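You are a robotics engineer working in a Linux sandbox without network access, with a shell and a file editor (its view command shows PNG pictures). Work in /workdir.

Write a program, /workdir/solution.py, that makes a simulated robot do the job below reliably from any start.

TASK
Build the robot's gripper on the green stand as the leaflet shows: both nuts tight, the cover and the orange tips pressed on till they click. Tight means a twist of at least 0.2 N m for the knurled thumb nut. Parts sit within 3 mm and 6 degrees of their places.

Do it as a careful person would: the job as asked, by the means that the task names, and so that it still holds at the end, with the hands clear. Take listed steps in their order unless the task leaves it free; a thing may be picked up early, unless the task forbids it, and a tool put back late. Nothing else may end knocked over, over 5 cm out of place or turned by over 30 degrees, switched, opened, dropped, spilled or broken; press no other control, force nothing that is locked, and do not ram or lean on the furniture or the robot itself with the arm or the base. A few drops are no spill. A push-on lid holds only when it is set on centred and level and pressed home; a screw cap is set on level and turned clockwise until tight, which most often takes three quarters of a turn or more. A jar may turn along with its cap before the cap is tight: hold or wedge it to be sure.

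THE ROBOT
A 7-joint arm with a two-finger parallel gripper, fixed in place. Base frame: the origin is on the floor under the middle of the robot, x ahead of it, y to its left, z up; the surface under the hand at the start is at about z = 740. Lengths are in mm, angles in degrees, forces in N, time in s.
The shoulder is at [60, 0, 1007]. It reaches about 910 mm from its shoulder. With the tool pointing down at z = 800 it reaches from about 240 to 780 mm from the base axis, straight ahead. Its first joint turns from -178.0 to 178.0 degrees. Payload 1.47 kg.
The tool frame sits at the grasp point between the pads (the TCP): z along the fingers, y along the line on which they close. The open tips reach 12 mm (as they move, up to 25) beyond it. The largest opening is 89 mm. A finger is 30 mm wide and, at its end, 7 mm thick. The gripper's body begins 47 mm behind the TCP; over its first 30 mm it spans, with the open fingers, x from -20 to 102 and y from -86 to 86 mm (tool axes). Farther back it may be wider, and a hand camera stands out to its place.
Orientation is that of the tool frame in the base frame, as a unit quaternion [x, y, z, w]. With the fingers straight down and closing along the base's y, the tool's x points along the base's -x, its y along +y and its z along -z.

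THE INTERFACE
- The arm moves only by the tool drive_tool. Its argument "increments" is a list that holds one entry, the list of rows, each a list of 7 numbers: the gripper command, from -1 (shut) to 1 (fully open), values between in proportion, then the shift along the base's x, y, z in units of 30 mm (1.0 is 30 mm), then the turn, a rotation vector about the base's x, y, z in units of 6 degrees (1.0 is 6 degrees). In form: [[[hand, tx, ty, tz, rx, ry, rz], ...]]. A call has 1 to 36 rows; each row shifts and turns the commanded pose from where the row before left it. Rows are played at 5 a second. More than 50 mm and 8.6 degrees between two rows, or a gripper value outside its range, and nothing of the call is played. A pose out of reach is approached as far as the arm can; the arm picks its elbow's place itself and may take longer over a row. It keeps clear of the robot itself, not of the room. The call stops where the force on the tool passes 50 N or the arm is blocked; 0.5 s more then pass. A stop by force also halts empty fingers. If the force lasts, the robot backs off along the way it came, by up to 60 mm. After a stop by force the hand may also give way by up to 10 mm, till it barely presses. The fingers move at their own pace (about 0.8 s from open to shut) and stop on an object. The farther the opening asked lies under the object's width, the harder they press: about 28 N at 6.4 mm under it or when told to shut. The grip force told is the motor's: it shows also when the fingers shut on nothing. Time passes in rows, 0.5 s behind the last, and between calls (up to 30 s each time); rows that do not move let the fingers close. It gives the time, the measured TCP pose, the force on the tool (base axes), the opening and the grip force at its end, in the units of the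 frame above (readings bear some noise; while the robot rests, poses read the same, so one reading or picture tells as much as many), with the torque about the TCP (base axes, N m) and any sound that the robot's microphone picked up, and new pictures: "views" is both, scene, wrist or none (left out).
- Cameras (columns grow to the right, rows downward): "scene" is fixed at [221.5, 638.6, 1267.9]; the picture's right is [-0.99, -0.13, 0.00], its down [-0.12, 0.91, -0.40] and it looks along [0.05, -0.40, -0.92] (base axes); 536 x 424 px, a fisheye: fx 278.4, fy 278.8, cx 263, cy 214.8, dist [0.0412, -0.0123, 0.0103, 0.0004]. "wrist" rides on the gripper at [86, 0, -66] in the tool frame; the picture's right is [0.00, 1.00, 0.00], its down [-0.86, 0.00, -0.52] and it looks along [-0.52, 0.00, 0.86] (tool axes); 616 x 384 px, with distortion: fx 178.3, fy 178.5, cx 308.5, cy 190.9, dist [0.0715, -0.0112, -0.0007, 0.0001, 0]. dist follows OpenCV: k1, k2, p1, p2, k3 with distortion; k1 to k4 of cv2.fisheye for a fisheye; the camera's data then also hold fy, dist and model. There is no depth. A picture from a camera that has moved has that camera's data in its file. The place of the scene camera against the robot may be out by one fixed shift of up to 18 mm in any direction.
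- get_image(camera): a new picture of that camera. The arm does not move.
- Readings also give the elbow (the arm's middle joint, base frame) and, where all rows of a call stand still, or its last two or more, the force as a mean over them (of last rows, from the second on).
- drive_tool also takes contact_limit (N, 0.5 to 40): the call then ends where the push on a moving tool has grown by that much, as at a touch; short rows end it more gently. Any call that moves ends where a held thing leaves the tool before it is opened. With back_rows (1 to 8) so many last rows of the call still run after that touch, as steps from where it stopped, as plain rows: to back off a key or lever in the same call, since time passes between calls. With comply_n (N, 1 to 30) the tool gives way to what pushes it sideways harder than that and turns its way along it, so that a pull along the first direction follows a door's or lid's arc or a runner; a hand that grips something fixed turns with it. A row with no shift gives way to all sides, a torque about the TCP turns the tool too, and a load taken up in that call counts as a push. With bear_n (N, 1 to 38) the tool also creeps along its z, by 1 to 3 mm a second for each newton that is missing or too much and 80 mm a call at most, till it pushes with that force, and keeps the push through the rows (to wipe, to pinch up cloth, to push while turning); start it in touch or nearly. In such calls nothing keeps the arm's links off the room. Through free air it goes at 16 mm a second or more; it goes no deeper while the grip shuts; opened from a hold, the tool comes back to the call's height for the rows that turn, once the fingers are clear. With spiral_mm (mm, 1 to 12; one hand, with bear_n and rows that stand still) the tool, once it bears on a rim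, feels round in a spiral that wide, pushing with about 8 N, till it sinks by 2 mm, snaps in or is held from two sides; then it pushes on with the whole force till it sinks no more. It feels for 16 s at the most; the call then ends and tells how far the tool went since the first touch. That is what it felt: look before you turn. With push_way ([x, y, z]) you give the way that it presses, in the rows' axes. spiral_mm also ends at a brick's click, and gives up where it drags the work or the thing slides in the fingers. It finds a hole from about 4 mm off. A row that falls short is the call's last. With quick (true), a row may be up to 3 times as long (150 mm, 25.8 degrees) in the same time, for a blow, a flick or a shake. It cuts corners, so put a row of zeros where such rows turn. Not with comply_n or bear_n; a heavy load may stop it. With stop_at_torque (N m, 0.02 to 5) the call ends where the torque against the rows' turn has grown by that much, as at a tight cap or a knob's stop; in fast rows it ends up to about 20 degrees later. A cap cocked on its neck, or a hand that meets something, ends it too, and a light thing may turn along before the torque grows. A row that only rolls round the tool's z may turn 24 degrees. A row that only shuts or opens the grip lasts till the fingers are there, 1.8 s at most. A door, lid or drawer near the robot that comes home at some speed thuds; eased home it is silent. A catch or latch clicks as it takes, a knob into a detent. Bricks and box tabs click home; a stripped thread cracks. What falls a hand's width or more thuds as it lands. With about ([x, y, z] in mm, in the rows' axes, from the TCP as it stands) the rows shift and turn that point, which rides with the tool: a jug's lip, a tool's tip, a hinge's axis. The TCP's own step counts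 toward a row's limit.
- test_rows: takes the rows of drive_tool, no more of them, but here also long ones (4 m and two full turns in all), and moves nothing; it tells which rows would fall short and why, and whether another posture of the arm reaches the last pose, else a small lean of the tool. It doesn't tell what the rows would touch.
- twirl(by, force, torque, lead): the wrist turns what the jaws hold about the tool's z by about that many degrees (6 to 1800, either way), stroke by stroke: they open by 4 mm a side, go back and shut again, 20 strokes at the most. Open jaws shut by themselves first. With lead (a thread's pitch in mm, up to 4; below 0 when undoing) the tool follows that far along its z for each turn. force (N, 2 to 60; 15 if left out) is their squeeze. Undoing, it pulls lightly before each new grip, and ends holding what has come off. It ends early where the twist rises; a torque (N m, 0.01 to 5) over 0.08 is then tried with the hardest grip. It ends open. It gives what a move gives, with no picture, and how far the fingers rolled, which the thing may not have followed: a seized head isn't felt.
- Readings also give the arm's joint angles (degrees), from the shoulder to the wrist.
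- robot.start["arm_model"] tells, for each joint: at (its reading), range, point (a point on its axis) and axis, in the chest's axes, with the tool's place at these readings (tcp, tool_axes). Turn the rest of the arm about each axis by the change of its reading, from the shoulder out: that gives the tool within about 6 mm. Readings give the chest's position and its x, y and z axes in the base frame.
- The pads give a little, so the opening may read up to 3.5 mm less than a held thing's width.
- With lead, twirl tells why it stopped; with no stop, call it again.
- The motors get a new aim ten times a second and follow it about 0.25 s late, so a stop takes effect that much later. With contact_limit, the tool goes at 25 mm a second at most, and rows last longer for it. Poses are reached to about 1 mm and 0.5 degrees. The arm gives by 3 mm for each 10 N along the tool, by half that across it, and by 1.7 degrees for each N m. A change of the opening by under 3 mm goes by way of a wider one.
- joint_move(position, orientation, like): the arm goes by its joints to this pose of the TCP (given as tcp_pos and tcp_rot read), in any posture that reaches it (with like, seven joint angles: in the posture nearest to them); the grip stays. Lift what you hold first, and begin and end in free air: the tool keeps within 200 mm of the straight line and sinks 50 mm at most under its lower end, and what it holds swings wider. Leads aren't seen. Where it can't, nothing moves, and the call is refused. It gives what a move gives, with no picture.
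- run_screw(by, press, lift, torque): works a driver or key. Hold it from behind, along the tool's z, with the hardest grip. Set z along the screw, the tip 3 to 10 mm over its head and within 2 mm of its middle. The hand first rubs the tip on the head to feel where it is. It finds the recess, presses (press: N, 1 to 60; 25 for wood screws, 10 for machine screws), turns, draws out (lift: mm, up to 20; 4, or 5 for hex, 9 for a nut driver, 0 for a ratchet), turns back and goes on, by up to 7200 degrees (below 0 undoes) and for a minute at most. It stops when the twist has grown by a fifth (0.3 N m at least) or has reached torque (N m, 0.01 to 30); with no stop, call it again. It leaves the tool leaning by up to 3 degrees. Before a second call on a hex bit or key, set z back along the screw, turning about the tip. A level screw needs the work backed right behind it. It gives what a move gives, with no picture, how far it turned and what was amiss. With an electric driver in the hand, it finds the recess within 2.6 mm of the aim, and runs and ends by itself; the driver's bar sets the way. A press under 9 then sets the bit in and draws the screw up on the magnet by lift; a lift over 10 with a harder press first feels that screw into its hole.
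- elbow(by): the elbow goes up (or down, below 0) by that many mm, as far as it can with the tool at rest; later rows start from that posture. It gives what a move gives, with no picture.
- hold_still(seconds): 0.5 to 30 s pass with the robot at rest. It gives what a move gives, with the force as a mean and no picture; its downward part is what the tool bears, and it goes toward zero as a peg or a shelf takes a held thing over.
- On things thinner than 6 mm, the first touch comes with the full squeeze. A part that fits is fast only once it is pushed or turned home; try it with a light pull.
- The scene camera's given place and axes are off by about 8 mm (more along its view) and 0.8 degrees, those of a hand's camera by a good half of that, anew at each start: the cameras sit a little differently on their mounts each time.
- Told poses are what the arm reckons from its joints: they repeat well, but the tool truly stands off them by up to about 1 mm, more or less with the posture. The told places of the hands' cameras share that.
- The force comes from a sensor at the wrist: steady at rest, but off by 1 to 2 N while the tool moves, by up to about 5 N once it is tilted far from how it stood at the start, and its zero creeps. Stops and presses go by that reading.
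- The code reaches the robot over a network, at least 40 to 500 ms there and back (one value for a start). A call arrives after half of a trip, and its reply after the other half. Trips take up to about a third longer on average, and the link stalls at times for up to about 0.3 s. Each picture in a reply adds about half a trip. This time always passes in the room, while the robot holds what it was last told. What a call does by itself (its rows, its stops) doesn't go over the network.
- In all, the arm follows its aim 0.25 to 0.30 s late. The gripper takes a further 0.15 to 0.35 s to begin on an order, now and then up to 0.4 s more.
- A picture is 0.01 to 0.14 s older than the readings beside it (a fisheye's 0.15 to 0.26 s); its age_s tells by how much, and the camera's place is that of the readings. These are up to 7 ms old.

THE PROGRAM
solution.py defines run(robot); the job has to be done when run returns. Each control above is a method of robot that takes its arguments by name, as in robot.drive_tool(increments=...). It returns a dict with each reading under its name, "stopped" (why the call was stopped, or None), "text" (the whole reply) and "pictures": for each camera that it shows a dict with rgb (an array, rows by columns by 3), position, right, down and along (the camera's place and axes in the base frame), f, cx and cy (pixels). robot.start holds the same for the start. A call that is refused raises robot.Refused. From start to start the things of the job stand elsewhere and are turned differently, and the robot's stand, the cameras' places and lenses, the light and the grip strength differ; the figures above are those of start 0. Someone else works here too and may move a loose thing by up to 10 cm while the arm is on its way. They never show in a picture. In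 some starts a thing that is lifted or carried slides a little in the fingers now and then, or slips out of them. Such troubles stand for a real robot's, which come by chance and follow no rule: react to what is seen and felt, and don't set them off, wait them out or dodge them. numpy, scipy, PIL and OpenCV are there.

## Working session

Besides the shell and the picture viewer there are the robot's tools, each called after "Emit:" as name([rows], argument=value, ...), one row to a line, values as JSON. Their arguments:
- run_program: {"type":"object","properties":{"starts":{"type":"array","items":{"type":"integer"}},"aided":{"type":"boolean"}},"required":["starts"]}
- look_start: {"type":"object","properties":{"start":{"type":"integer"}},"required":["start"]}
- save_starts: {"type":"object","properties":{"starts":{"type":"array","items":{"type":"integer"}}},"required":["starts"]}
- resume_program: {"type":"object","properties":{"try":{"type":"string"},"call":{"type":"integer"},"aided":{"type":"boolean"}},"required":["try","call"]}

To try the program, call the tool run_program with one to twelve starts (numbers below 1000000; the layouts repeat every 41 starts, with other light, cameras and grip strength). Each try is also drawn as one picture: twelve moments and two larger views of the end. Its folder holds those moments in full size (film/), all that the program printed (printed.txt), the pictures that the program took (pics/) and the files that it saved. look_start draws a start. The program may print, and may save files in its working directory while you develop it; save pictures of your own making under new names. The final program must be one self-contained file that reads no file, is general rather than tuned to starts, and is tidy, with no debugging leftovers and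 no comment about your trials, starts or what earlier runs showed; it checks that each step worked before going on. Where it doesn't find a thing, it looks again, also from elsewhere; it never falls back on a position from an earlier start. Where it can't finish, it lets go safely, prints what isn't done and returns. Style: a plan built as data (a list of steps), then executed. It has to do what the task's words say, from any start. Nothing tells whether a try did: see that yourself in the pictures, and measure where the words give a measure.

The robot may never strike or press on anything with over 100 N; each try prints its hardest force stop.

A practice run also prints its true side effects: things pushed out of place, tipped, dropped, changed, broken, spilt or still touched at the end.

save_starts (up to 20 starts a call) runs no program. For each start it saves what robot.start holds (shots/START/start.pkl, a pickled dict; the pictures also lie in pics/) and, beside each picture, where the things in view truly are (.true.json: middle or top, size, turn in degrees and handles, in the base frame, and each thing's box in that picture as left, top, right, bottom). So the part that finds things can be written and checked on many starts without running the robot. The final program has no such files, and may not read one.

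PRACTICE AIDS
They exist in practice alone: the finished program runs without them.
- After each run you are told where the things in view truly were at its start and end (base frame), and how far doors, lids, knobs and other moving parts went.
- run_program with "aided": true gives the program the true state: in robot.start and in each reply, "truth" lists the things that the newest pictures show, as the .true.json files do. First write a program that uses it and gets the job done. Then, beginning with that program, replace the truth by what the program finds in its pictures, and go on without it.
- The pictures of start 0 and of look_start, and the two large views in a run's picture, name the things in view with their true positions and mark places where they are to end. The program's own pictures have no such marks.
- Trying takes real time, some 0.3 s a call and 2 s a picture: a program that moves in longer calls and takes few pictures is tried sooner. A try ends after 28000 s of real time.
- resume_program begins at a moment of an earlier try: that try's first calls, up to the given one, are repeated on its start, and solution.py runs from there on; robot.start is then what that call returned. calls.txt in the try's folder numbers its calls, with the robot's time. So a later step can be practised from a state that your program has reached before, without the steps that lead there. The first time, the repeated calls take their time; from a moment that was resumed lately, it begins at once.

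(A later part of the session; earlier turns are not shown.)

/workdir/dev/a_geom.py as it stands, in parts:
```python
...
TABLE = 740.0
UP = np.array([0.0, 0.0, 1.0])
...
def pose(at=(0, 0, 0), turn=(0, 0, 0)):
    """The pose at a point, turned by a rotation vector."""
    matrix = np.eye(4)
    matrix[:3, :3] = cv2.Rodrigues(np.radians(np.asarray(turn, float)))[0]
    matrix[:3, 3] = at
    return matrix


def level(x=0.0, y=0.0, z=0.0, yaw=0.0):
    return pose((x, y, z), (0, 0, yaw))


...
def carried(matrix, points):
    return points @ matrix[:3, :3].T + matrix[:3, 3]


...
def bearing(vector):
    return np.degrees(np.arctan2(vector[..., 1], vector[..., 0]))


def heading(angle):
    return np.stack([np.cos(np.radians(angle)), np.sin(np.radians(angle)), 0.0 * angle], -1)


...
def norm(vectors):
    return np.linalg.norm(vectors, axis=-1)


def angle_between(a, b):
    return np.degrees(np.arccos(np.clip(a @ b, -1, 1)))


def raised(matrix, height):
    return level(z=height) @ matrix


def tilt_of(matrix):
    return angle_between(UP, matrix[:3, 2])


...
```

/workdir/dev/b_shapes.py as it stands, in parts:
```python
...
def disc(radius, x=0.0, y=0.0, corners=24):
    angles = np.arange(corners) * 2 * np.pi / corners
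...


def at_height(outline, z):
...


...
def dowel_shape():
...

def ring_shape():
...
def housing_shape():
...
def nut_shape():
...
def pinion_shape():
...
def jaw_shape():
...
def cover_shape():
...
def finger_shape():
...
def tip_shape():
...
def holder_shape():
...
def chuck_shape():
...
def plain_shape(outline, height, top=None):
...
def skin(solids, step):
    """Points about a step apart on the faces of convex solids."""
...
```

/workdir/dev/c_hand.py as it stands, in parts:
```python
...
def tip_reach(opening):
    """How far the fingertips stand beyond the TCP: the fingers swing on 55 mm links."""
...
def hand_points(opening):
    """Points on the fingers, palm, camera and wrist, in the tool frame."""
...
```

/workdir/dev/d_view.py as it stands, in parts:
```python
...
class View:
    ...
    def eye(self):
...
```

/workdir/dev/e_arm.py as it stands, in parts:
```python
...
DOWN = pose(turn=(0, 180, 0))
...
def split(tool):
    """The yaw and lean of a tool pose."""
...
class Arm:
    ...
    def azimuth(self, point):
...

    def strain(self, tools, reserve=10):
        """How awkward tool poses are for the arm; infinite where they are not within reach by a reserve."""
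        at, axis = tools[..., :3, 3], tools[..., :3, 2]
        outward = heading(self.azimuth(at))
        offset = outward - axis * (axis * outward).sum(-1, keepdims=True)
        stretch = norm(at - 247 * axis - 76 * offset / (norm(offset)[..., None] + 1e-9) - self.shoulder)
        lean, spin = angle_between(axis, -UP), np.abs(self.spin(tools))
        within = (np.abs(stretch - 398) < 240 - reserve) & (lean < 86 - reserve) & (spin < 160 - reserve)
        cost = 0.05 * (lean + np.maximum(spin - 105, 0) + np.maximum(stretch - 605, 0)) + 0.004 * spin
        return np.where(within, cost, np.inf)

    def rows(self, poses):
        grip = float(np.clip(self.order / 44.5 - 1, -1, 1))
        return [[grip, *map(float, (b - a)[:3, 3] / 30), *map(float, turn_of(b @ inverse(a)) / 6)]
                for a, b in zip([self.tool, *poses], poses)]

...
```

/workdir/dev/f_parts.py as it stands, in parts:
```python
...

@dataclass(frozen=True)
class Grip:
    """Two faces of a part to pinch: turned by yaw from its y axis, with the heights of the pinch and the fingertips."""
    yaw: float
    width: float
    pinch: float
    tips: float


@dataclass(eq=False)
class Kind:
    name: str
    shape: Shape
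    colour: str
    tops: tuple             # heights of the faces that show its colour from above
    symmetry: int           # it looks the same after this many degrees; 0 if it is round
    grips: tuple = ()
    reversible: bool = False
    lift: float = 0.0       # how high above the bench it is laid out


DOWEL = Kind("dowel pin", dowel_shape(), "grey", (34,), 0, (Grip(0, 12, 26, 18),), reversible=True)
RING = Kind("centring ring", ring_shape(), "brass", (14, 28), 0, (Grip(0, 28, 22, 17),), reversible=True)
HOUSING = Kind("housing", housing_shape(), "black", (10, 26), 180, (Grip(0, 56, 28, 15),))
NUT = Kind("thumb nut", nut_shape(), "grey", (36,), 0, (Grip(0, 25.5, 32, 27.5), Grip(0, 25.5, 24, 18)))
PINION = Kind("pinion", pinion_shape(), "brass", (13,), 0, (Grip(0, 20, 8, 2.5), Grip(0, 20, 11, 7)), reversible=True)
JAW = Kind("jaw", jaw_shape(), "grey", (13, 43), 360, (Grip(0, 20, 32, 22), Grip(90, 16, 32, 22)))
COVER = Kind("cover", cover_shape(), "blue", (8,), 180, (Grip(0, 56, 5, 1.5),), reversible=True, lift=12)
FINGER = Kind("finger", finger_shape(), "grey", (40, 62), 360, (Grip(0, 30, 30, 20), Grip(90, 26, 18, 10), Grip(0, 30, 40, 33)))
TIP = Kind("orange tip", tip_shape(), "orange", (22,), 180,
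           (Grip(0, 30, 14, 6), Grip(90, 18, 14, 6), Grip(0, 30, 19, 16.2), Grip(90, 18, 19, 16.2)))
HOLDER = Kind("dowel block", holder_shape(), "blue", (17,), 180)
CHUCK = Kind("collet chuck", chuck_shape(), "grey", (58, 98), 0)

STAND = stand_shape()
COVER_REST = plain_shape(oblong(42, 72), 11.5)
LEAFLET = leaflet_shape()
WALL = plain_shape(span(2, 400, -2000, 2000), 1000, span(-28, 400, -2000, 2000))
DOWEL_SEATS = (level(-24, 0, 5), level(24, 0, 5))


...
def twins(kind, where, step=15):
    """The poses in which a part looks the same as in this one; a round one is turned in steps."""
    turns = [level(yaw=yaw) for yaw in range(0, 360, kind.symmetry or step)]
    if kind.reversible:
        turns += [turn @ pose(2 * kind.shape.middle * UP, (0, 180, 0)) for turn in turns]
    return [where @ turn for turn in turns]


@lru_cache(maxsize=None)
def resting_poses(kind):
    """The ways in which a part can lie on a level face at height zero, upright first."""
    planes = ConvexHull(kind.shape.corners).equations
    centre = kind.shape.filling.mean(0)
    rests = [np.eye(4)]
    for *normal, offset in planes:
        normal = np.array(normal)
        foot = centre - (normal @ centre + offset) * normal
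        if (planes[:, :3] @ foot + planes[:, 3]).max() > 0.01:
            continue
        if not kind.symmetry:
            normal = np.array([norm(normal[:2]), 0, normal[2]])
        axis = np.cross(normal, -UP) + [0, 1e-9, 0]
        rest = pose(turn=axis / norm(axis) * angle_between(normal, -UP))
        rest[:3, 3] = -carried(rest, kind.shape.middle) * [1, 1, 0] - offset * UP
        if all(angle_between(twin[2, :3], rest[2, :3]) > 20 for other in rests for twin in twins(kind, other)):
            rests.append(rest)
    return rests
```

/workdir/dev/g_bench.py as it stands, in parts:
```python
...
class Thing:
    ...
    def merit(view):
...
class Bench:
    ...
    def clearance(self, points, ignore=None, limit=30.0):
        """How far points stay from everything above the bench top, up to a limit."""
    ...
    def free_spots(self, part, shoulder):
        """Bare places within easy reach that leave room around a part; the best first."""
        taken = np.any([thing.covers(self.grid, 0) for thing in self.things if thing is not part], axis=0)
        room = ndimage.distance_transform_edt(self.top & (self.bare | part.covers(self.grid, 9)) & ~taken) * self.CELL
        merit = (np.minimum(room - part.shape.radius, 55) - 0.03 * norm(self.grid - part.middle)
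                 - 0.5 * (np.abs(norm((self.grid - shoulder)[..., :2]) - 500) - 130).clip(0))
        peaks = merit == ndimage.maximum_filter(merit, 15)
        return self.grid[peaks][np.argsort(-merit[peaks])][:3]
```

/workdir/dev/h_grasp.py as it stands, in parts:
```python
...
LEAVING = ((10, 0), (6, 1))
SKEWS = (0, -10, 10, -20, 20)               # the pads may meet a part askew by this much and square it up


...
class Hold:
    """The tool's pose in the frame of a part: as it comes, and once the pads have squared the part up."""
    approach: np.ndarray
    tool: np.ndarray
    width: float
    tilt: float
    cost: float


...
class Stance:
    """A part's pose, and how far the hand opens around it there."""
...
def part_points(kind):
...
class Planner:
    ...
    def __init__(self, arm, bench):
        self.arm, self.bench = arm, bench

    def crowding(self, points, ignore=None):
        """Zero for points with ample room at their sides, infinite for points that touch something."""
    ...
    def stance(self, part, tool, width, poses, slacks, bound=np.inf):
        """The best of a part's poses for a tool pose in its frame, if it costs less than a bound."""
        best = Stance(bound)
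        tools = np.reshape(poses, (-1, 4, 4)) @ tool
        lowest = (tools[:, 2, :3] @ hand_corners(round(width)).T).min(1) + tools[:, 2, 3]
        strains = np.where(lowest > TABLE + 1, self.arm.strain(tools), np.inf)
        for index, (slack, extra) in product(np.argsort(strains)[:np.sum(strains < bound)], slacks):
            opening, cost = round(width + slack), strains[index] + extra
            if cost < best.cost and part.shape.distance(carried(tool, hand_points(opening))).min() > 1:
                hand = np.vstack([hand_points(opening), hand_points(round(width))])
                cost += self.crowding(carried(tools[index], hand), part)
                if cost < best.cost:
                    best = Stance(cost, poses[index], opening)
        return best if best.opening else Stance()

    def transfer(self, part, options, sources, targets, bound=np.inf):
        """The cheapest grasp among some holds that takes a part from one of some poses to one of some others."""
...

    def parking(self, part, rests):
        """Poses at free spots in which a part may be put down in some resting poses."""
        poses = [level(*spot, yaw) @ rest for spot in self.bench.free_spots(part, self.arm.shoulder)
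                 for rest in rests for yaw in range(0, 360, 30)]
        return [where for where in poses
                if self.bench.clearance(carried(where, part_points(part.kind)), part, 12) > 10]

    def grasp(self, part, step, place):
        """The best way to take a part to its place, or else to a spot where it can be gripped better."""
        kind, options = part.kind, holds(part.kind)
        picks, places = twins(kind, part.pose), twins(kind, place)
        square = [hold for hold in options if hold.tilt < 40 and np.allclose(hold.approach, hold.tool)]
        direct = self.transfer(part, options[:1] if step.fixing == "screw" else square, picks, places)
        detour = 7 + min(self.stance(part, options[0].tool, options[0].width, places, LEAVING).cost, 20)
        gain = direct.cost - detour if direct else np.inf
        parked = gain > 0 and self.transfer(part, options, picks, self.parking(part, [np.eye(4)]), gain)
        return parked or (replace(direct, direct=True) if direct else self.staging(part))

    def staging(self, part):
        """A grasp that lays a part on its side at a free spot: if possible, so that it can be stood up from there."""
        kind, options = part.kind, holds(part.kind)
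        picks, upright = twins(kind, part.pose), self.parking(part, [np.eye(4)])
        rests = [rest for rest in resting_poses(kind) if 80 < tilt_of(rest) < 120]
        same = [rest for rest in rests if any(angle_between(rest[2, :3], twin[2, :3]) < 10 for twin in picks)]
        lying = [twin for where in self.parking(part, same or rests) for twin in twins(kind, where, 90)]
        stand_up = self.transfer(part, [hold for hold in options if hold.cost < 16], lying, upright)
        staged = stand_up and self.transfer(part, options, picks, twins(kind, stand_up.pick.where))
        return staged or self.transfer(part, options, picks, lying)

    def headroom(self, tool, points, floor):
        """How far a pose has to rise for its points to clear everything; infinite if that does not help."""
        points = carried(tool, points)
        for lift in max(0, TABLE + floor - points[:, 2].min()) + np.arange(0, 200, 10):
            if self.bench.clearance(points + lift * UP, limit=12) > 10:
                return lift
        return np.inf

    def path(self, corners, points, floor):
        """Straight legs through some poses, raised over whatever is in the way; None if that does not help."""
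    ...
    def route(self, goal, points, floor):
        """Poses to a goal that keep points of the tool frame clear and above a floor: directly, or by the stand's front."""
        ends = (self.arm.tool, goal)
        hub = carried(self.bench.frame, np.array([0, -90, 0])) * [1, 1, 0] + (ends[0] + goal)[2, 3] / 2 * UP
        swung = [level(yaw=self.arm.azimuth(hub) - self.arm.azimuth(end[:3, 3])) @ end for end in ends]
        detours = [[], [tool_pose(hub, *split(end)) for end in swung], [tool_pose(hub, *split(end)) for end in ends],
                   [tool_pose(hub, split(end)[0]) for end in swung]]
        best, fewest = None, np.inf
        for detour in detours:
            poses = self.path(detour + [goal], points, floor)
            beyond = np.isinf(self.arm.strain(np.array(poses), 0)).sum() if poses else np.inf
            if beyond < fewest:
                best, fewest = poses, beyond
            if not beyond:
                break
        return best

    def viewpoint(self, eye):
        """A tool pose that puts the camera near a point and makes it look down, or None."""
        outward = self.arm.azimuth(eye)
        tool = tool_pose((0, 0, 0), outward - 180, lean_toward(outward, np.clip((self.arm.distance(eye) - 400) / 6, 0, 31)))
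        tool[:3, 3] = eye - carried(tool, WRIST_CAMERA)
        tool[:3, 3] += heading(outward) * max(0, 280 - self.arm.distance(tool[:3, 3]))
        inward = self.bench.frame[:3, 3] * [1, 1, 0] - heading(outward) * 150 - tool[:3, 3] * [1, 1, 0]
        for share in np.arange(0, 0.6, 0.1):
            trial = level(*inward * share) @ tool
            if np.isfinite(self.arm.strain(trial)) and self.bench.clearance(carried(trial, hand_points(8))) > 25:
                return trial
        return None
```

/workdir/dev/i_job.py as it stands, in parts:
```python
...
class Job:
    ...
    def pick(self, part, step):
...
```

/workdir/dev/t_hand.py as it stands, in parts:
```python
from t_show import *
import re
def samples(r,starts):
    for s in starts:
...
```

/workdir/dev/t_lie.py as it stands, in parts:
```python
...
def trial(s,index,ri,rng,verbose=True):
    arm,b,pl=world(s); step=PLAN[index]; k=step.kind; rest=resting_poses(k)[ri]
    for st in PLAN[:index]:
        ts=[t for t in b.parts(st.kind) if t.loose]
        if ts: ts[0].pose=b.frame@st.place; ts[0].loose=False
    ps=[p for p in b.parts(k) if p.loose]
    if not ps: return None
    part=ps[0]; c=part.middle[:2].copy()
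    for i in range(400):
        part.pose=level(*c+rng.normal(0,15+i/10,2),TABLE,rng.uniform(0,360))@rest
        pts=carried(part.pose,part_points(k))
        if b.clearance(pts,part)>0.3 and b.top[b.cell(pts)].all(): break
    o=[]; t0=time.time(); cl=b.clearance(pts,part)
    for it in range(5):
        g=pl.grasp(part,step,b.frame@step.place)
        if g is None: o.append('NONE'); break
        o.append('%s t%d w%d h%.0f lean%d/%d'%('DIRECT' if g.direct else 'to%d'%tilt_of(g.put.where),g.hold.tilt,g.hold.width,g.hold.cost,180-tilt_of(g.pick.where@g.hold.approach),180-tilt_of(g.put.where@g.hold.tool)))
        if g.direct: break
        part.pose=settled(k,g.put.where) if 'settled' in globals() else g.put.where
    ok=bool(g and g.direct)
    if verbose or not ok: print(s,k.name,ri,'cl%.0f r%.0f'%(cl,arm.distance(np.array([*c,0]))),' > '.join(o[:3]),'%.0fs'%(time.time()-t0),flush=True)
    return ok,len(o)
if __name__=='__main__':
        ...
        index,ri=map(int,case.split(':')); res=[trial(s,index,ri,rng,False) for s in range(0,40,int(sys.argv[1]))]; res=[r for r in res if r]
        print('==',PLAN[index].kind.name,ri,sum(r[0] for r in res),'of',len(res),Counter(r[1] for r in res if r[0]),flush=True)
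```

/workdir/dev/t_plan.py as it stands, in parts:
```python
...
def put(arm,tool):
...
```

```bash
cd /workdir/dev; python - <<'EOF'
s=open('e_arm.py').read()
i=s.index('    def strain('); j=s.index('    def rows(')
s=s[:i]+'''    def wrist(self, tools):
        """Where the wrist joint is for tool poses: behind the tool and off its axis."""
        at, axis = tools[..., :3, 3], tools[..., :3, 2]
        outward = heading(self.azimuth(at))
        offset = outward - axis * (axis * outward).sum(-1, keepdims=True)
        return at - 247 * axis - 76 * offset / (norm(offset)[..., None] + 1e-9)

    def strain(self, tools):
        """How awkward tool poses are for the arm; infinite where they are not well within reach."""
        wrist = self.wrist(tools)
        stretch, spin = norm(wrist - self.shoulder), np.abs(self.spin(tools))
        lean = angle_between(tools[..., :3, 2], -UP)
        within = (stretch > 168) & (stretch < 628) & (lean < 76) & (spin < 150) & (wrist[..., 2] > TABLE + 75)
        cost = 0.05 * (lean + np.maximum(spin - 105, 0) + np.maximum(stretch - 605, 0)) + 0.004 * spin
        return np.where(within, cost, np.inf)

    def shortfall(self, poses):
        """Which of some poses in a row the robot says it would not reach."""
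        tested = poses[::-(len(poses) // 36 + 1)][::-1]
        verdict = self.robot.test_rows(increments=[self.rows(tested)]).get("would fall short", "")
        short = np.zeros(len(tested), bool)
        short[[int(row) - 1 for row in re.findall(r"\\d+", verdict.split("(")[0])]] = True
        return short

'''+s[j:]
open('e_arm.py','w').write(s)
s=open('a_geom.py').read(); s='import re\n'+s; open('a_geom.py','w').write(s)

s=open('f_parts.py').read()
i=s.index('@dataclass(frozen=True)\nclass Grip'); j=s.index('STAND = ')
s=s[:i]+'''@dataclass(frozen=True)
class Grip:
    """Two faces of a part to pinch, turned from its y axis; the heights of the pinch and of the fingertips."""
    turn: tuple
    width: float
    pinch: float
    tips: float


ACROSS, ALONG, ENDWISE = (0, 0, 0), (0, 0, 90), (90, 0, 0)


@dataclass(eq=False)
class Kind:
    name: str
    shape: Shape
    colour: str
    tops: tuple                 # heights of the faces that show its colour from above
    symmetry: int               # it looks the same after this many degrees; 0 if it is round
    grips: tuple = ()
    reversible: bool = False    # it may be used upside down
    mirror: bool = False        # its sides are so shiny that they hardly show
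    lift: float = 0.0           # how high above the bench it is laid out


DOWEL = Kind("dowel pin", dowel_shape(), "grey", (34,), 0,
             (Grip(ACROSS, 12, 26, 18), Grip(ENDWISE, 34, 17, 13)), reversible=True, mirror=True)
RING = Kind("centring ring", ring_shape(), "brass", (14, 28), 0,
            (Grip(ACROSS, 28, 22, 17), Grip(ENDWISE, 28, 14, 7)), reversible=True)
HOUSING = Kind("housing", housing_shape(), "black", (10, 26), 180, (Grip(ACROSS, 56, 28, 15),))
NUT = Kind("thumb nut", nut_shape(), "grey", (36,), 0,
           (Grip(ACROSS, 25.5, 32, 27.5), Grip(ACROSS, 25.5, 24, 18), Grip(ENDWISE, 36, 18, 11)))
PINION = Kind("pinion", pinion_shape(), "brass", (13,), 0,
              (Grip(ACROSS, 20, 8, 2.5), Grip(ACROSS, 20, 11, 7)), reversible=True)
JAW = Kind("jaw", jaw_shape(), "grey", (13, 43), 360,
           (Grip(ACROSS, 20, 32, 22), Grip(ALONG, 16, 32, 22), Grip(ACROSS, 42.6, 8, 2), Grip(ENDWISE, 43.5, 21.7, 15)))
COVER = Kind("cover", cover_shape(), "blue", (8,), 180, (Grip(ACROSS, 56, 5, 1.5),), reversible=True, lift=12)
FINGER = Kind("finger", finger_shape(), "grey", (40, 62), 360,
              (Grip(ACROSS, 30, 30, 20), Grip(ALONG, 26, 18, 10), Grip(ACROSS, 30, 40, 33)))
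TIP = Kind("orange tip", tip_shape(), "orange", (22,), 180,
           (Grip(ACROSS, 30, 14, 6), Grip(ALONG, 18, 14, 6), Grip(ACROSS, 30, 19, 16.2), Grip(ALONG, 18, 19, 16.2),
            Grip(ENDWISE, 22, 11, 4)))
HOLDER = Kind("dowel block", holder_shape(), "blue", (17,), 180)
CHUCK = Kind("collet chuck", chuck_shape(), "grey", (58, 98), 0)

'''+s[j:]
s+='''

@lru_cache(maxsize=None)
def tipped_poses(kind, limit):
    """Poses in which a part stands on an edge of its foot, tipped by up to a limit and so little that it falls back."""
    corners, centre = kind.shape.corners, kind.shape.filling.mean(0)
    poses = []
    for side in range(0, kind.symmetry or 1, 90):
        overhang = ((corners[corners[:, 2] < 0.1] - centre) @ heading(side)).max()
        tipped = pose(turn=heading(side + 90) * min(limit, 0.55 * np.degrees(np.arctan2(overhang, centre[2]))))
        poses.append(raised(tipped, -carried(tipped, corners)[:, 2].min()))
    return poses
'''
open('f_parts.py','w').write(s)

s=open('h_grasp.py').read()
i=s.index('@lru_cache(maxsize=None)\ndef holds'); j=s.index('@lru_cache(maxsize=None)\ndef part_points')
s=s[:i]+'''@lru_cache(maxsize=None)
def holds(kind):
    """All ways to hold a kind, the plainest first: tilted in the pads' plane, shifted, shallow or askew."""
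    tilts = [0] + [sign * tilt for tilt in (*range(10, 91, 8), 100, 112, 135, 158) for sign in (1, -1)]
    sides = (0, 180) if kind.symmetry == 360 else (0,)
    variants = [*product((0, -5, 5, -10, 10), (False, True), [0]), *product((0, -10, 10), [False], (-10, 10, -20, 20))]
    found = []
    for (rank, grip), side, tilt, (shift, shallow, skew) in product(enumerate(kind.grips), sides, tilts, variants):
        depth = min(grip.pinch - grip.tips, 2.5 if shallow else 7 if tilt else np.inf)
        pinch = level(z=grip.pinch, yaw=side) @ pose(turn=grip.turn) @ pose(turn=(0, tilt, 0)) @ DOWN
        back = level(shift, 0, depth - tip_reach(grip.width))
        lean = pose(turn=(skew, 0, 0)) @ level(z=np.tan(np.radians(abs(skew))) * grip.width / 4)
        cost = 1.5 * rank + bool(tilt) + 0.04 * shift ** 2 + 7 * shallow + 0.8 * abs(skew)
        square = abs(tilt) < 40 and not (shallow or skew or grip.turn == ENDWISE)
        found.append(Hold(pinch @ lean @ back, pinch @ back, grip.width, square, cost))
    return sorted(found, key=lambda hold: hold.cost)


'''+s[j:]
s=s.replace("    tilt: float\n    cost: float\n","    square: bool            # it is firm and exact enough for fitting the part\n    cost: float\n")
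s=s.replace("SKEWS = (0, -10, 10, -20, 20)               # the pads may meet a part askew by this much and square it up\n","WRIST = skin([at_height(disc(55, corners=8), 0), ], 30)\n".replace("WRIST = skin([at_height(disc(55, corners=8), 0), ], 30)\n","WRIST = skin(plain_shape(disc(60, corners=8), 120).solids, 25) - 60 * UP\n"))
s=s.replace("        self.arm, self.bench = arm, bench\n","        self.arm, self.bench = arm, bench\n        self.shunned = []       # tool poses that have not worked\n")
s=s.replace('''        strains = np.where(lowest > TABLE + 1, self.arm.strain(tools), np.inf)
''','''        if lowest.max(initial=0) < TABLE + 1:
            return Stance()
        strains = np.where(lowest > TABLE + 1, self.arm.strain(tools), np.inf)
        for other in self.shunned:
            alike = (tools[:, :3, :3] * other[:3, :3]).sum((1, 2)) > 2.9
            strains += 25 * (alike & (norm((tools - other)[:, :2, 3]) < 25))
''')
s=s.replace('''                hand = np.vstack([hand_points(opening), hand_points(round(width))])
                cost += self.crowding(carried(tools[index], hand), part)
''','''                hand = carried(tools[index], np.vstack([hand_points(opening), hand_points(round(width))]))
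                cost += self.crowding(np.vstack([hand, self.arm.wrist(tools[index]) + WRIST]), part)
''')
i=s.index('    def parking('); j=s.index('    def headroom(')
s=s[:i]+'''    def parking(self, part, rests):
        """Poses at free spots in which a part may be put down in some resting poses."""
        poses = np.array([level(*spot, yaw) @ rest for spot in self.bench.free_spots(part, self.arm.shoulder)
                          for rest in rests for yaw in range(0, 360, 30)]).reshape(-1, 4, 4)
        return poses[[self.bench.clearance(carried(where, part_points(part.kind)), part, 12) > 10 for where in poses]]

    def grasp(self, part, step, place):
        """The best way to take a part to its place, or else to a spot where it can be gripped better."""
        kind, options = part.kind, holds(part.kind)
        picks, places = twins(kind, part.pose), twins(kind, place)
        square = options[:1] if step.fixing == "screw" else [hold for hold in options if hold.square]
        direct = self.transfer(part, square, [pick for pick in picks if tilt_of(pick) < 3], places)
        detour = 7 + min(self.stance(part, options[0].tool, options[0].width, places, LEAVING).cost, 20)
        gain = direct.cost - detour if direct else np.inf
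        parked = self.transfer(part, options, picks, self.parking(part, [np.eye(4)]), gain) if gain > 0 else None
        if direct:
            return parked or replace(direct, direct=True)
        return parked if parked and parked.cost < 22 else self.righting(part, parked)

    def righting(self, part, fallback):
        """A grasp that sets a fallen part down nearly upright, or lays it where it is easier to stand up."""
        kind, options = part.kind, holds(part.kind)
        picks, standing = twins(kind, part.pose), self.parking(part, [np.eye(4), *tipped_poses(kind, 30)])
        choices = [(fallback, 0), (self.transfer(part, options, picks, standing), 3)]
        sides = [rest for rest in resting_poses(kind) if 80 < tilt_of(rest) < 120]
        same = [rest for rest in sides if any(angle_between(rest[2, :3], pick[2, :3]) < 10 for pick in picks)]
        lying = np.array([twin for where in self.parking(part, same or sides) for twin in twins(kind, where, 90)])
        stand_up = self.transfer(part, options, lying, standing, 30)
        if stand_up:
            choices.append((self.transfer(part, options, picks, twins(kind, stand_up.pick.where)), stand_up.cost + 2))
        rated = [(grasp.cost + later, grasp) for grasp, later in choices if grasp]
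        return min(rated, key=lambda pair: pair[0])[1] if rated else self.transfer(part, options, picks, lying)

'''+s[j:]
i=s.index('        best, fewest = None, np.inf'); j=s.index('    def viewpoint(')
s=s[:i]+'''        best, fewest = None, np.inf
        for detour in detours:
            poses = self.path(detour + [goal], points, floor)
            short = self.arm.shortfall(poses) if poses else [True]
            if not short[-1] and sum(short) < fewest:
                best, fewest = poses, sum(short)
            if not fewest:
                break
        return best

'''+s[j:]
open('h_grasp.py','w').write(s)
s=open('f_parts.py').read()
s=s.replace("    return [where @ turn for turn in turns]","    return where @ np.array(turns)")
open('f_parts.py','w').write(s)
s=open('g_bench.py').read()
s=s.replace("np.argsort(-merit[peaks])][:3]","np.argsort(-merit[peaks])][:5]")
open('g_bench.py','w').write(s)
s=open('t_lie.py').read()
s=s.replace("t%d w%d","w%d").replace("g.hold.tilt,","").replace("part.pose=settled(k,g.put.where) if 'settled' in globals() else g.put.where","w=g.put.where; part.pose=level(*w[:2,3],TABLE,bearing(w[:,0])) if tilt_of(w)<40 else w")
s=s.replace("return ok,len(o)","return ok,len(o),time.time()-t0").replace("if r[0]),flush","if r[0]),'max %.0fs'%max(r[2] for r in res),flush")
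open('t_lie.py','w').write(s)
EOF
export OMP_NUM_THREADS=1; (timeout 560 python t_lie.py 2 0:1 4:1 2:1 4:2 6:1 > ../tmp/l1.txt 2>&1 &  timeout 560 python t_lie.py 2 10:3 10:2 12:1 12:2 > ../tmp/l2.txt 2>&1; wait); cat ../tmp/l1.txt ../tmp/l2.txt
```

```text
6 dowel pin 1 cl30 r701 NONE 6s
== dowel pin 1 17 of 18 Counter({3: 11, 2: 6}) max 26s
22 thumb nut 1 cl27 r794 NONE 2s
== thumb nut 1 19 of 20 Counter({2: 16, 3: 3}) max 34s
== centring ring 1 20 of 20 Counter({2: 19, 3: 1}) max 54s
22 thumb nut 2 cl30 r794 NONE 3s
== thumb nut 2 19 of 20 Counter({3: 18, 4: 1}) max 27s
28 finger 3 cl12 r435 NONE 2s
36 finger 3 cl11 r598 to113 w30 h5 lean44/44 > to113 w30 h5 lean21/21 > to113 w30 h1 lean1/1 17s
== finger 3 18 of 20 Counter({2: 14, 3: 4}) max 17s
== finger 2 20 of 20 Counter({2: 18, 3: 2}) max 8s
== orange tip 1 20 of 20 Counter({2: 17, 3: 3}) max 13s
10 orange tip 2 cl15 r659 to90 w30 h8 lean22/21 > to90 w30 h5 lean21/21 > to90 w30 h5 lean21/21 21s
26 orange tip 2 cl30 r754 NONE 1s
== orange tip 2 18 of 20 Counter({2: 13, 3: 5}) max 21s
```

```bash
cd /workdir/dev; ls -la; wc -l *.py; cat build.py; cat a_geom.py
```

```text
total 164
drwxr-xr-x 3 agent agent  4096 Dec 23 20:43 .
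drwxr-xr-x 8 agent agent  4096 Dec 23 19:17 ..
drwxr-xr-x 2 agent agent  4096 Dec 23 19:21 __pycache__
-rw-r--r-- 1 agent agent  1598 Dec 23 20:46 a_geom.py
-rw-r--r-- 1 agent agent  8135 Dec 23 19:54 b_shapes.py
-rw-r--r-- 1 agent agent   269 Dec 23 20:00 build.py
-rw-r--r-- 1 agent agent  1442 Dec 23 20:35 c_hand.py
-rw-r--r-- 1 agent agent 13207 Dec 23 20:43 d_view.py
-rw-r--r-- 1 agent agent  6423 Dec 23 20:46 e_arm.py
-rw-r--r-- 1 agent agent  5362 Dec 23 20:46 f_parts.py
-rw-r--r-- 1 agent agent 12084 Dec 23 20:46 g_bench.py
-rw-r--r-- 1 agent agent 10561 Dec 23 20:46 h_grasp.py
-rw-r--r-- 1 agent agent  4433 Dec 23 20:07 hook.py
-rw-r--r-- 1 agent agent 15455 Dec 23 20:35 i_job.py
-rw-r--r-- 1 agent agent   701 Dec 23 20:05 t_cal.py
-rw-r--r-- 1 agent agent  1462 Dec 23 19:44 t_det.py
-rw-r--r-- 1 agent agent   858 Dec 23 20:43 t_hand.py
-rw-r--r-- 1 agent agent  1759 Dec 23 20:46 t_lie.py
-rw-r--r-- 1 agent agent   770 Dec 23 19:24 t_mos.py
-rw-r--r-- 1 agent agent  1034 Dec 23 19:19 t_ortho.py
-rw-r--r-- 1 agent agent  2832 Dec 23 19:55 t_plan.py
-rw-r--r-- 1 agent agent   902 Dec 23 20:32 t_show.py
-rw-r--r-- 1 agent agent  2317 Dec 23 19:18 t_stand.py
-rw-r--r-- 1 agent agent   897 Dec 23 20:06 t_sup.py
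-rw-r--r-- 1 agent agent  1670 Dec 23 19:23 tl.py
-rw-r--r-- 1 agent agent  1162 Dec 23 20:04 tr.py
-rw-r--r-- 1 agent agent  1120 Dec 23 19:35 tt.py
   71 a_geom.py
  196 b_shapes.py
    5 build.py
   35 c_hand.py
  267 d_view.py
  153 e_arm.py
  121 f_parts.py
  223 g_bench.py
  191 h_grasp.py
   63 hook.py
  345 i_job.py
    9 t_cal.py
   20 t_det.py
   13 t_hand.py
   29 t_lie.py
   12 t_mos.py
   14 t_ortho.py
   39 t_plan.py
   13 t_show.py
   32 t_stand.py
   14 t_sup.py
   26 tl.py
   16 tr.py
   20 tt.py
 1927 total
import glob,re,sys
parts=[re.sub(r'^from [a-z]_\w+ import \*\n','\n\n',open(f).read()) for f in sorted(glob.glob('/workdir/dev/[a-i]_*.py'))]
s=''.join(parts)
if 'dev' in sys.argv: s+='\n\n'+open('/workdir/dev/hook.py').read()
open('/workdir/solution.py','w').write(s)
import re
from dataclasses import dataclass, replace
from functools import lru_cache
from itertools import product

import cv2
import numpy as np
from scipy import ndimage
from scipy.spatial import ConvexHull
from scipy.spatial.transform import Rotation

TABLE = 740.0
UP = np.array([0.0, 0.0, 1.0])


# ---------------------------------------------------------------- poses (4 x 4 matrices, mm and degrees)

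def pose(at=(0, 0, 0), turn=(0, 0, 0)):
    """The pose at a point, turned by a rotation vector."""
    matrix = np.eye(4)
    matrix[:3, :3] = cv2.Rodrigues(np.radians(np.asarray(turn, float)))[0]
    matrix[:3, 3] = at
    return matrix


def level(x=0.0, y=0.0, z=0.0, yaw=0.0):
    return pose((x, y, z), (0, 0, yaw))


def inverse(matrix):
    return np.linalg.inv(matrix)


def carried(matrix, points):
    return points @ matrix[:3, :3].T + matrix[:3, 3]


def turn_of(matrix):
    return Rotation.from_matrix(matrix[:3, :3]).as_rotvec(degrees=True)


def bearing(vector):
    return np.degrees(np.arctan2(vector[..., 1], vector[..., 0]))


def heading(angle):
    return np.stack([np.cos(np.radians(angle)), np.sin(np.radians(angle)), 0.0 * angle], -1)


def wrapped(angle):
    return (angle + 180) % 360 - 180


def norm(vectors):
    return np.linalg.norm(vectors, axis=-1)


def angle_between(a, b):
    return np.degrees(np.arccos(np.clip(a @ b, -1, 1)))


def raised(matrix, height):
    return level(z=height) @ matrix


def tilt_of(matrix):
    return angle_between(UP, matrix[:3, 2])


def ground_grid(xs, ys):
    return np.stack(np.meshgrid(xs, ys, [0.0]), -1)[:, :, 0]
```

```bash
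cd /workdir/dev; cat i_job.py
```

```text
from h_grasp import *
# ---------------------------------------------------------------- the job

TOUCH = 4.0         # N: a push of this much ends a gentle move
ABOVE_PARTS = 72    # mm over the bench: the empty hand passes over every loose part


class Setback(Exception):
    """Something went otherwise than planned; the step can be tried again."""


class Stuck(Exception):
    """The job cannot be finished."""


class Job:
    def __init__(self, robot):
        self.robot = robot
        self.arm = Arm(robot)
        self.bench = self.planner = None
        self.load = None            # the part in the hand
        self.held = None            # its pose in the tool frame
        self.width = 0              # its width between the pads
        self.missing = []           # kinds of parts that are not where they were, each with its last known place

    # ------------------------------------------------------------ getting about

    def travel(self, goal, opening=None):
        arm = self.arm
        points = hand_points(round(max(arm.opening, opening or 0)))
        if self.load:
            points = np.vstack([points, carried(self.held, part_points(self.load.kind))])
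        poses = self.planner.route(goal, points, 22 if self.load else ABOVE_PARTS)
        if poses is None:
            raise Setback("there is no clear way for the hand")
        if opening:
            arm.order = opening
        arrived = arm.follow(poses)
        self.check_load()
        if not arrived or norm((goal - arm.tool)[:3, 3]) > 15:
            raise Setback(f"the hand did not get through ({arm.reading['stopped']})")

    def hover_over(self, tool, top):
        """A pose raised until the fingertips are over a height and over all loose parts."""
        lowest = carried(tool, hand_points(20))[:, 2].min()
        return raised(tool, max(TABLE + ABOVE_PARTS, top + 10) - lowest)

    def look_from(self, eyes):
        views = []
        for tool in filter(lambda tool: tool is not None, map(self.planner.viewpoint, eyes)):
            try:
                self.travel(tool, 8)
                views.append(self.arm.look())
            except Setback:
                self.arm.rise(15)
        return views

    # ------------------------------------------------------------ finding things

    def sight_stand(self):
        """The stand's rough pose, seen past the open or the shut fingers, or else from further round."""
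        arm = self.arm
        home, sightings = arm.tool, [find_stand(View(self.robot.start, arm.camera))]
        arm.grip(8)
        for swing in (0, 25, -25, 50, -50):
            arm.move(level(*arm.shoulder, swing) @ level(*-arm.shoulder) @ home)
            sightings.append(find_stand(arm.look()))
            score, stand = max(sightings, key=lambda pair: pair[0])
            if score > SURE:
                return stand
        raise Stuck("the green stand is not in sight")

    def overlook(self, stand):
        """Goes above the stand; gives its pose with y pointing away from the robot, and the picture."""
        arm = self.arm
        for back in (60, 90, 120):
            outward = arm.azimuth(stand[:3, 3])
            above = stand[:3, 3] - back * heading(outward) + 280 * UP
            arm.move(tool_pose(above, outward - 180 - np.clip(arm.reading["joint angles"][6], -130, 130)))
            arm.move(tool_pose(above, outward - 180, lean_toward(outward, 15)))
            arm.raise_elbow()
            view = arm.look()
            score, seen = find_stand(view)
            if score > SURE:
                return seen @ level(yaw=180 * (seen[:3, 1] @ heading(outward) < 0)), view
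        raise Stuck("the green stand cannot be made out")

    def locate_stand(self):
        """Finds the stand, and from pictures all round it the true place of the camera."""
        arm = self.arm
        stand, overview = self.overlook(self.sight_stand())
        views = [overview]
        for spin, height in ((0, 150), (-120, 110), (-60, 150), (60, 150), (120, 110)):
            yaw = arm.azimuth(stand[:3, 3]) - 180 - spin
            if not arm.move(tool_pose(stand[:3, 3] + height * UP + 50 * heading(yaw), yaw)):
                raise Stuck("the hand met something above the stand")
            views.append(arm.look())
        self.lay_out(stand, views)
        return views

    def lay_out(self, stand, views):
        """Sets up the model of the bench from all pictures so far."""
        stand = calibrate(STAND, stand, views)
        if support(STAND, stand, views)[0] < SURE:
            raise Stuck("the pictures do not agree on the stand's place")
        self.bench = Bench(stand)
        self.bench.map_room(views)
        self.planner = Planner(self.arm, self.bench)

    def survey(self):
        """Pictures of the whole work area, in a round trip along its front and its back."""
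        columns = np.arange(-290, 391, 170)
        eyes = [(x, 60, 240) for x in columns[::-1]] + [(x, -130, 240) for x in columns]
        return self.look_from(carried(self.bench.frame, np.roll(eyes, -2, axis=0)))

    def take_stock(self):
        views = self.locate_stand() + self.survey()
        self.lay_out(self.bench.frame, views)
        bench = self.bench
        for kind in (HOUSING, COVER, HOLDER, RING, PINION, TIP, CHUCK, JAW, FINGER, NUT):
            count = sum(step.kind is kind for step in PLAN) or (4 if kind is CHUCK else 1)
            area = bench.around(bench.frame[:3, 3], 700 if kind is CHUCK else 520)
            bench.search(kind, count, views, area, [level(z=kind.lift)])
        bench.search_holder(2, views)
        bench.prop_cover()

    def seek(self, kind, point):
        """Looks for a part about a point, from ever more places."""
        bench, views = self.bench, []
        for radius, height, count in ((60, 190, 3), (150, 230, 5)):
            ring = [heading(self.arm.azimuth(point) + 180 + 360 * index / count) for index in range(count)]
            views += self.look_from([*point[:2], TABLE + height] + radius * np.array(ring))
            if bench.recover(kind, views, bench.around(point, radius + 100), 1.4 * SURE):
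                return
        if not bench.recover(kind, views + self.survey(), bench.around(bench.frame[:3, 3], 600), SURE):
            raise Stuck(f"the {kind.name} is not to be found")

    def lose(self, part, point):
        if part in self.bench.things:
            self.bench.things.remove(part)
        self.missing.append((part.kind, point))

    def confirm(self, part, views):
        """Corrects a part's pose from new pictures; gives how far it was off."""
        before = part.pose
        score, where = self.bench.relocate(part, views)
        if score < SURE:
            self.lose(part, part.middle)
            raise Setback(f"the {part.kind.name} is not where it was")
        part.pose = where
        return norm(carried(where, part.shape.corners) - carried(before, part.shape.corners)).max()

    # ------------------------------------------------------------ handling parts

    def check_load(self):
        if self.load and self.arm.opening < self.width - 6:
            part, self.load = self.load, None
            self.lose(part, carried(self.arm.tool @ self.held, part.shape.middle))
            raise Setback(f"the {part.kind.name} slipped out of the fingers")

    def approach(self, part, step):
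        """Chooses a grasp and hovers over the part, until a close picture agrees with the plan."""
        for _ in range(3):
            grasp = self.planner.grasp(part, step, self.bench.frame @ step.place)
            if grasp is None:
                raise Stuck(f"the hand cannot get at the {part.kind.name}")
            twin = inverse(part.pose) @ grasp.pick.where
            top = carried(part.pose, part.shape.corners)[:, 2].max()
            self.travel(self.hover_over(grasp.pick.where @ grasp.hold.approach, top), grasp.pick.opening)
            if self.confirm(part, [self.arm.look()]) < 3:
                return grasp, twin
        raise Setback(f"the {part.kind.name} does not keep still")

    def pick(self, part, step):
        arm = self.arm
        grasp, twin = self.approach(part, step)
        hold = grasp.hold
        goal = part.pose @ twin @ hold.approach
        pinch = np.array([0, 0, tip_reach(hold.width)])
        arm.align(raised(goal, arm.tool[2, 3] - goal[2, 3]), pinch)
        arm.sink(arm.tool[2, 3] - goal[2, 3] - 2, TOUCH, 5)
        if arm.tool[2, 3] - goal[2, 3] > 4:
            self.lose(part, part.middle)
            raise Setback(f"the fingers met something on the way to the {part.kind.name}")
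        if self.confirm(part, [arm.look()]) > 3:
            raise Setback(f"the {part.kind.name} has shifted")
        goal = part.pose @ twin @ hold.approach
        arm.align(goal, pinch)
        arm.grip(0)
        arm.stay(2)
        if abs(arm.opening - hold.width) > 3.5:
            arm.grip(grasp.pick.opening)
            self.lose(part, part.middle)
            raise Setback(f"the fingers did not get the {part.kind.name}")
        self.bench.things.remove(part)
        self.load, self.width = part, hold.width
        self.held = level(*carried(inverse(arm.tool), goal[:3, 3]) * [1, 0, 1]) @ inverse(hold.tool)
        arm.rise(10, 5)
        self.check_load()
        return grasp

    def present(self, where):
        """Brings the load to a pose, allowing for how a picture shows it to sit in the fingers."""
        arm = self.arm
        self.travel(where @ inverse(self.held))
        view = arm.look()
        self.check_load()
        self.held = inverse(view.tool) @ fit_in_hand(self.load.shape, view.tool @ self.held, view)
        aligned = arm.align(where @ inverse(self.held), self.held[:3, 3])
        self.check_load()
        if not aligned:
            raise Setback(f"the {self.load.kind.name} could not be brought into line")

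    def gap(self, where):
        """How far the load is above a pose."""
        self.check_load()
        return (self.arm.tool @ self.held - where)[2, 3]

    def let_go(self, opening, free_push):
        """Takes the push off the load, opens and rises clear of it."""
        arm, part = self.arm, self.load
        arm.rise(np.clip((arm.push - free_push - 1) / 3.3, 0, 6))
        part.pose, self.load = arm.tool @ self.held, None
        self.bench.things.append(part)
        arm.grip(opening)
        arm.move(self.hover_over(arm.tool, carried(part.pose, part.shape.corners)[:, 2].max()), 8)

    def park(self, stance):
        """Puts the load down on the bench."""
        part = self.load
        self.present(raised(stance.where, 10))
        free_push = self.arm.push
        self.arm.sink(self.gap(stance.where) + 4, TOUCH - 1)
        self.check_load()
        self.let_go(stance.opening, free_push)
        part.pose = stance.where

    def insert(self, step, stance):
        """Lowers the load into its place, feeling for the way in if it does not go by itself."""
        arm, part, where = self.arm, self.load, stance.where
        depth = step.entry - step.place[2, 3]
        left = {"seat": 1.5, "click": depth - 5, "screw": depth + 1.5}[step.fixing]
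        self.present(raised(where, depth + 4))
        free_push = arm.push
        arm.sink(self.gap(where) + 3, TOUCH)
        force = 15 if step.fixing == "click" else 8
        for feel in ({}, {"spiral_mm": 4}):
            if self.gap(where) > left:
                arm.stay(5, bear_n=force, push_way=[0, 0, -1], **feel)
        if self.gap(where) > left:
            arm.rise(depth + 8 - self.gap(where), 5)
            raise Setback(f"the {part.kind.name} did not go in")
        if step.fixing == "screw":
            self.tighten()
        self.let_go(max(stance.opening, arm.opening), free_push)
        if step.fixing == "screw":
            arm.raise_elbow()
        part.pose, part.loose = where, False

    def tighten(self):
        arm = self.arm
        arm.stay(4, bear_n=4)
        for _ in range(5):
            arm.take(self.robot.twirl(by=1800, force=15, torque=0.3, lead=1.25))
            if "torque asked for" in str(arm.reading["stopped"]):
                return
        raise Stuck("the thumb nut does not get tight")

    def press(self, part):
        """Pushes a part home with the shut fingertips."""
        arm = self.arm
        top = carried(part.pose, part.shape.corners)[:, 2].max()
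        tool = level(z=part.shape.size[2] + tip_reach(0)) @ DOWN
        stance = self.planner.stance(part, raised(tool, 8), 0, twins(part.kind, level(*part.pose[:2, 3], top - part.shape.size[2], bearing(part.pose[:, 0]))), ((1, 0),))
        goal = stance.where @ raised(tool, 16)
        arm.grip(0)
        self.travel(goal)
        arm.align(goal, np.zeros(3))
        arm.sink(32, 20, 2)
        arm.move(self.hover_over(arm.tool, top + 10), 8)
        arm.grip(50)

    def inspect(self, part):
        """Checks in a picture that a part sits in its place."""
        score, where = self.bench.rate(part.kind, part.pose, [self.arm.look()], ignore=part)
        print("  inspect", part.kind.name, round(score, 2), (inverse(part.pose) @ where)[:2, 3].round(1), self.arm.clicks)

    def settle_down(self):
        """After a setback: puts down what the hand holds, and finds what is missing."""
        if self.load:
            spots = self.planner.parking(self.load, resting_poses(self.load.kind)[:1])
            stance = self.planner.stance(self.load, inverse(self.held), self.width, spots, LEAVING)
            if not stance.opening:
                raise Stuck(f"there is no place to put the {self.load.kind.name} down")
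            self.park(stance)
        while self.missing:
            self.seek(*self.missing.pop())

    def carry_out(self, step):
        for _ in range(8):
            try:
                self.settle_down()
                parts = [part for part in self.bench.parts(step.kind) if part.loose]
                if not parts:
                    self.seek(step.kind, self.bench.frame[:3, 3])
                    continue
                part = min(parts, key=lambda part: norm(part.middle - self.arm.tool[:3, 3]))
                grasp = self.pick(part, step)
                if not grasp.direct:
                    self.park(grasp.put)
                    continue
                self.insert(step, grasp.put)
                if step.fixing == "click":
                    self.press(part)
                self.inspect(part)
                return
            except Setback as setback:
                print(f"Setback: {setback}.")
        raise Stuck(f"the {step.kind.name} could not be fitted")

    def withdraw(self):
        """Puts down what the hand still holds, and takes the hand away from the work."""
        arm = self.arm
        if self.load:
            arm.sink(arm.tool[2, 3] - TABLE, TOUCH)
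            self.let_go(self.width + 10, arm.push)
        if self.bench:
            away = carried(self.bench.frame, np.array([0, -120, 260]))
            self.travel(tool_pose(away, arm.azimuth(away) - 180))


def run(robot):
    job, done = Job(robot), 0
    try:
        job.take_stock()
        for step in PLAN:
            job.carry_out(step)
            done += 1
        print("The gripper is built.")
    except (Stuck, robot.Refused) as trouble:
        print(f"Stopped: {trouble}. Not done: {', '.join(step.kind.name for step in PLAN[done:])}.")
    try:
        job.withdraw()
    except (Setback, robot.Refused):
        job.arm.rise(60)
```

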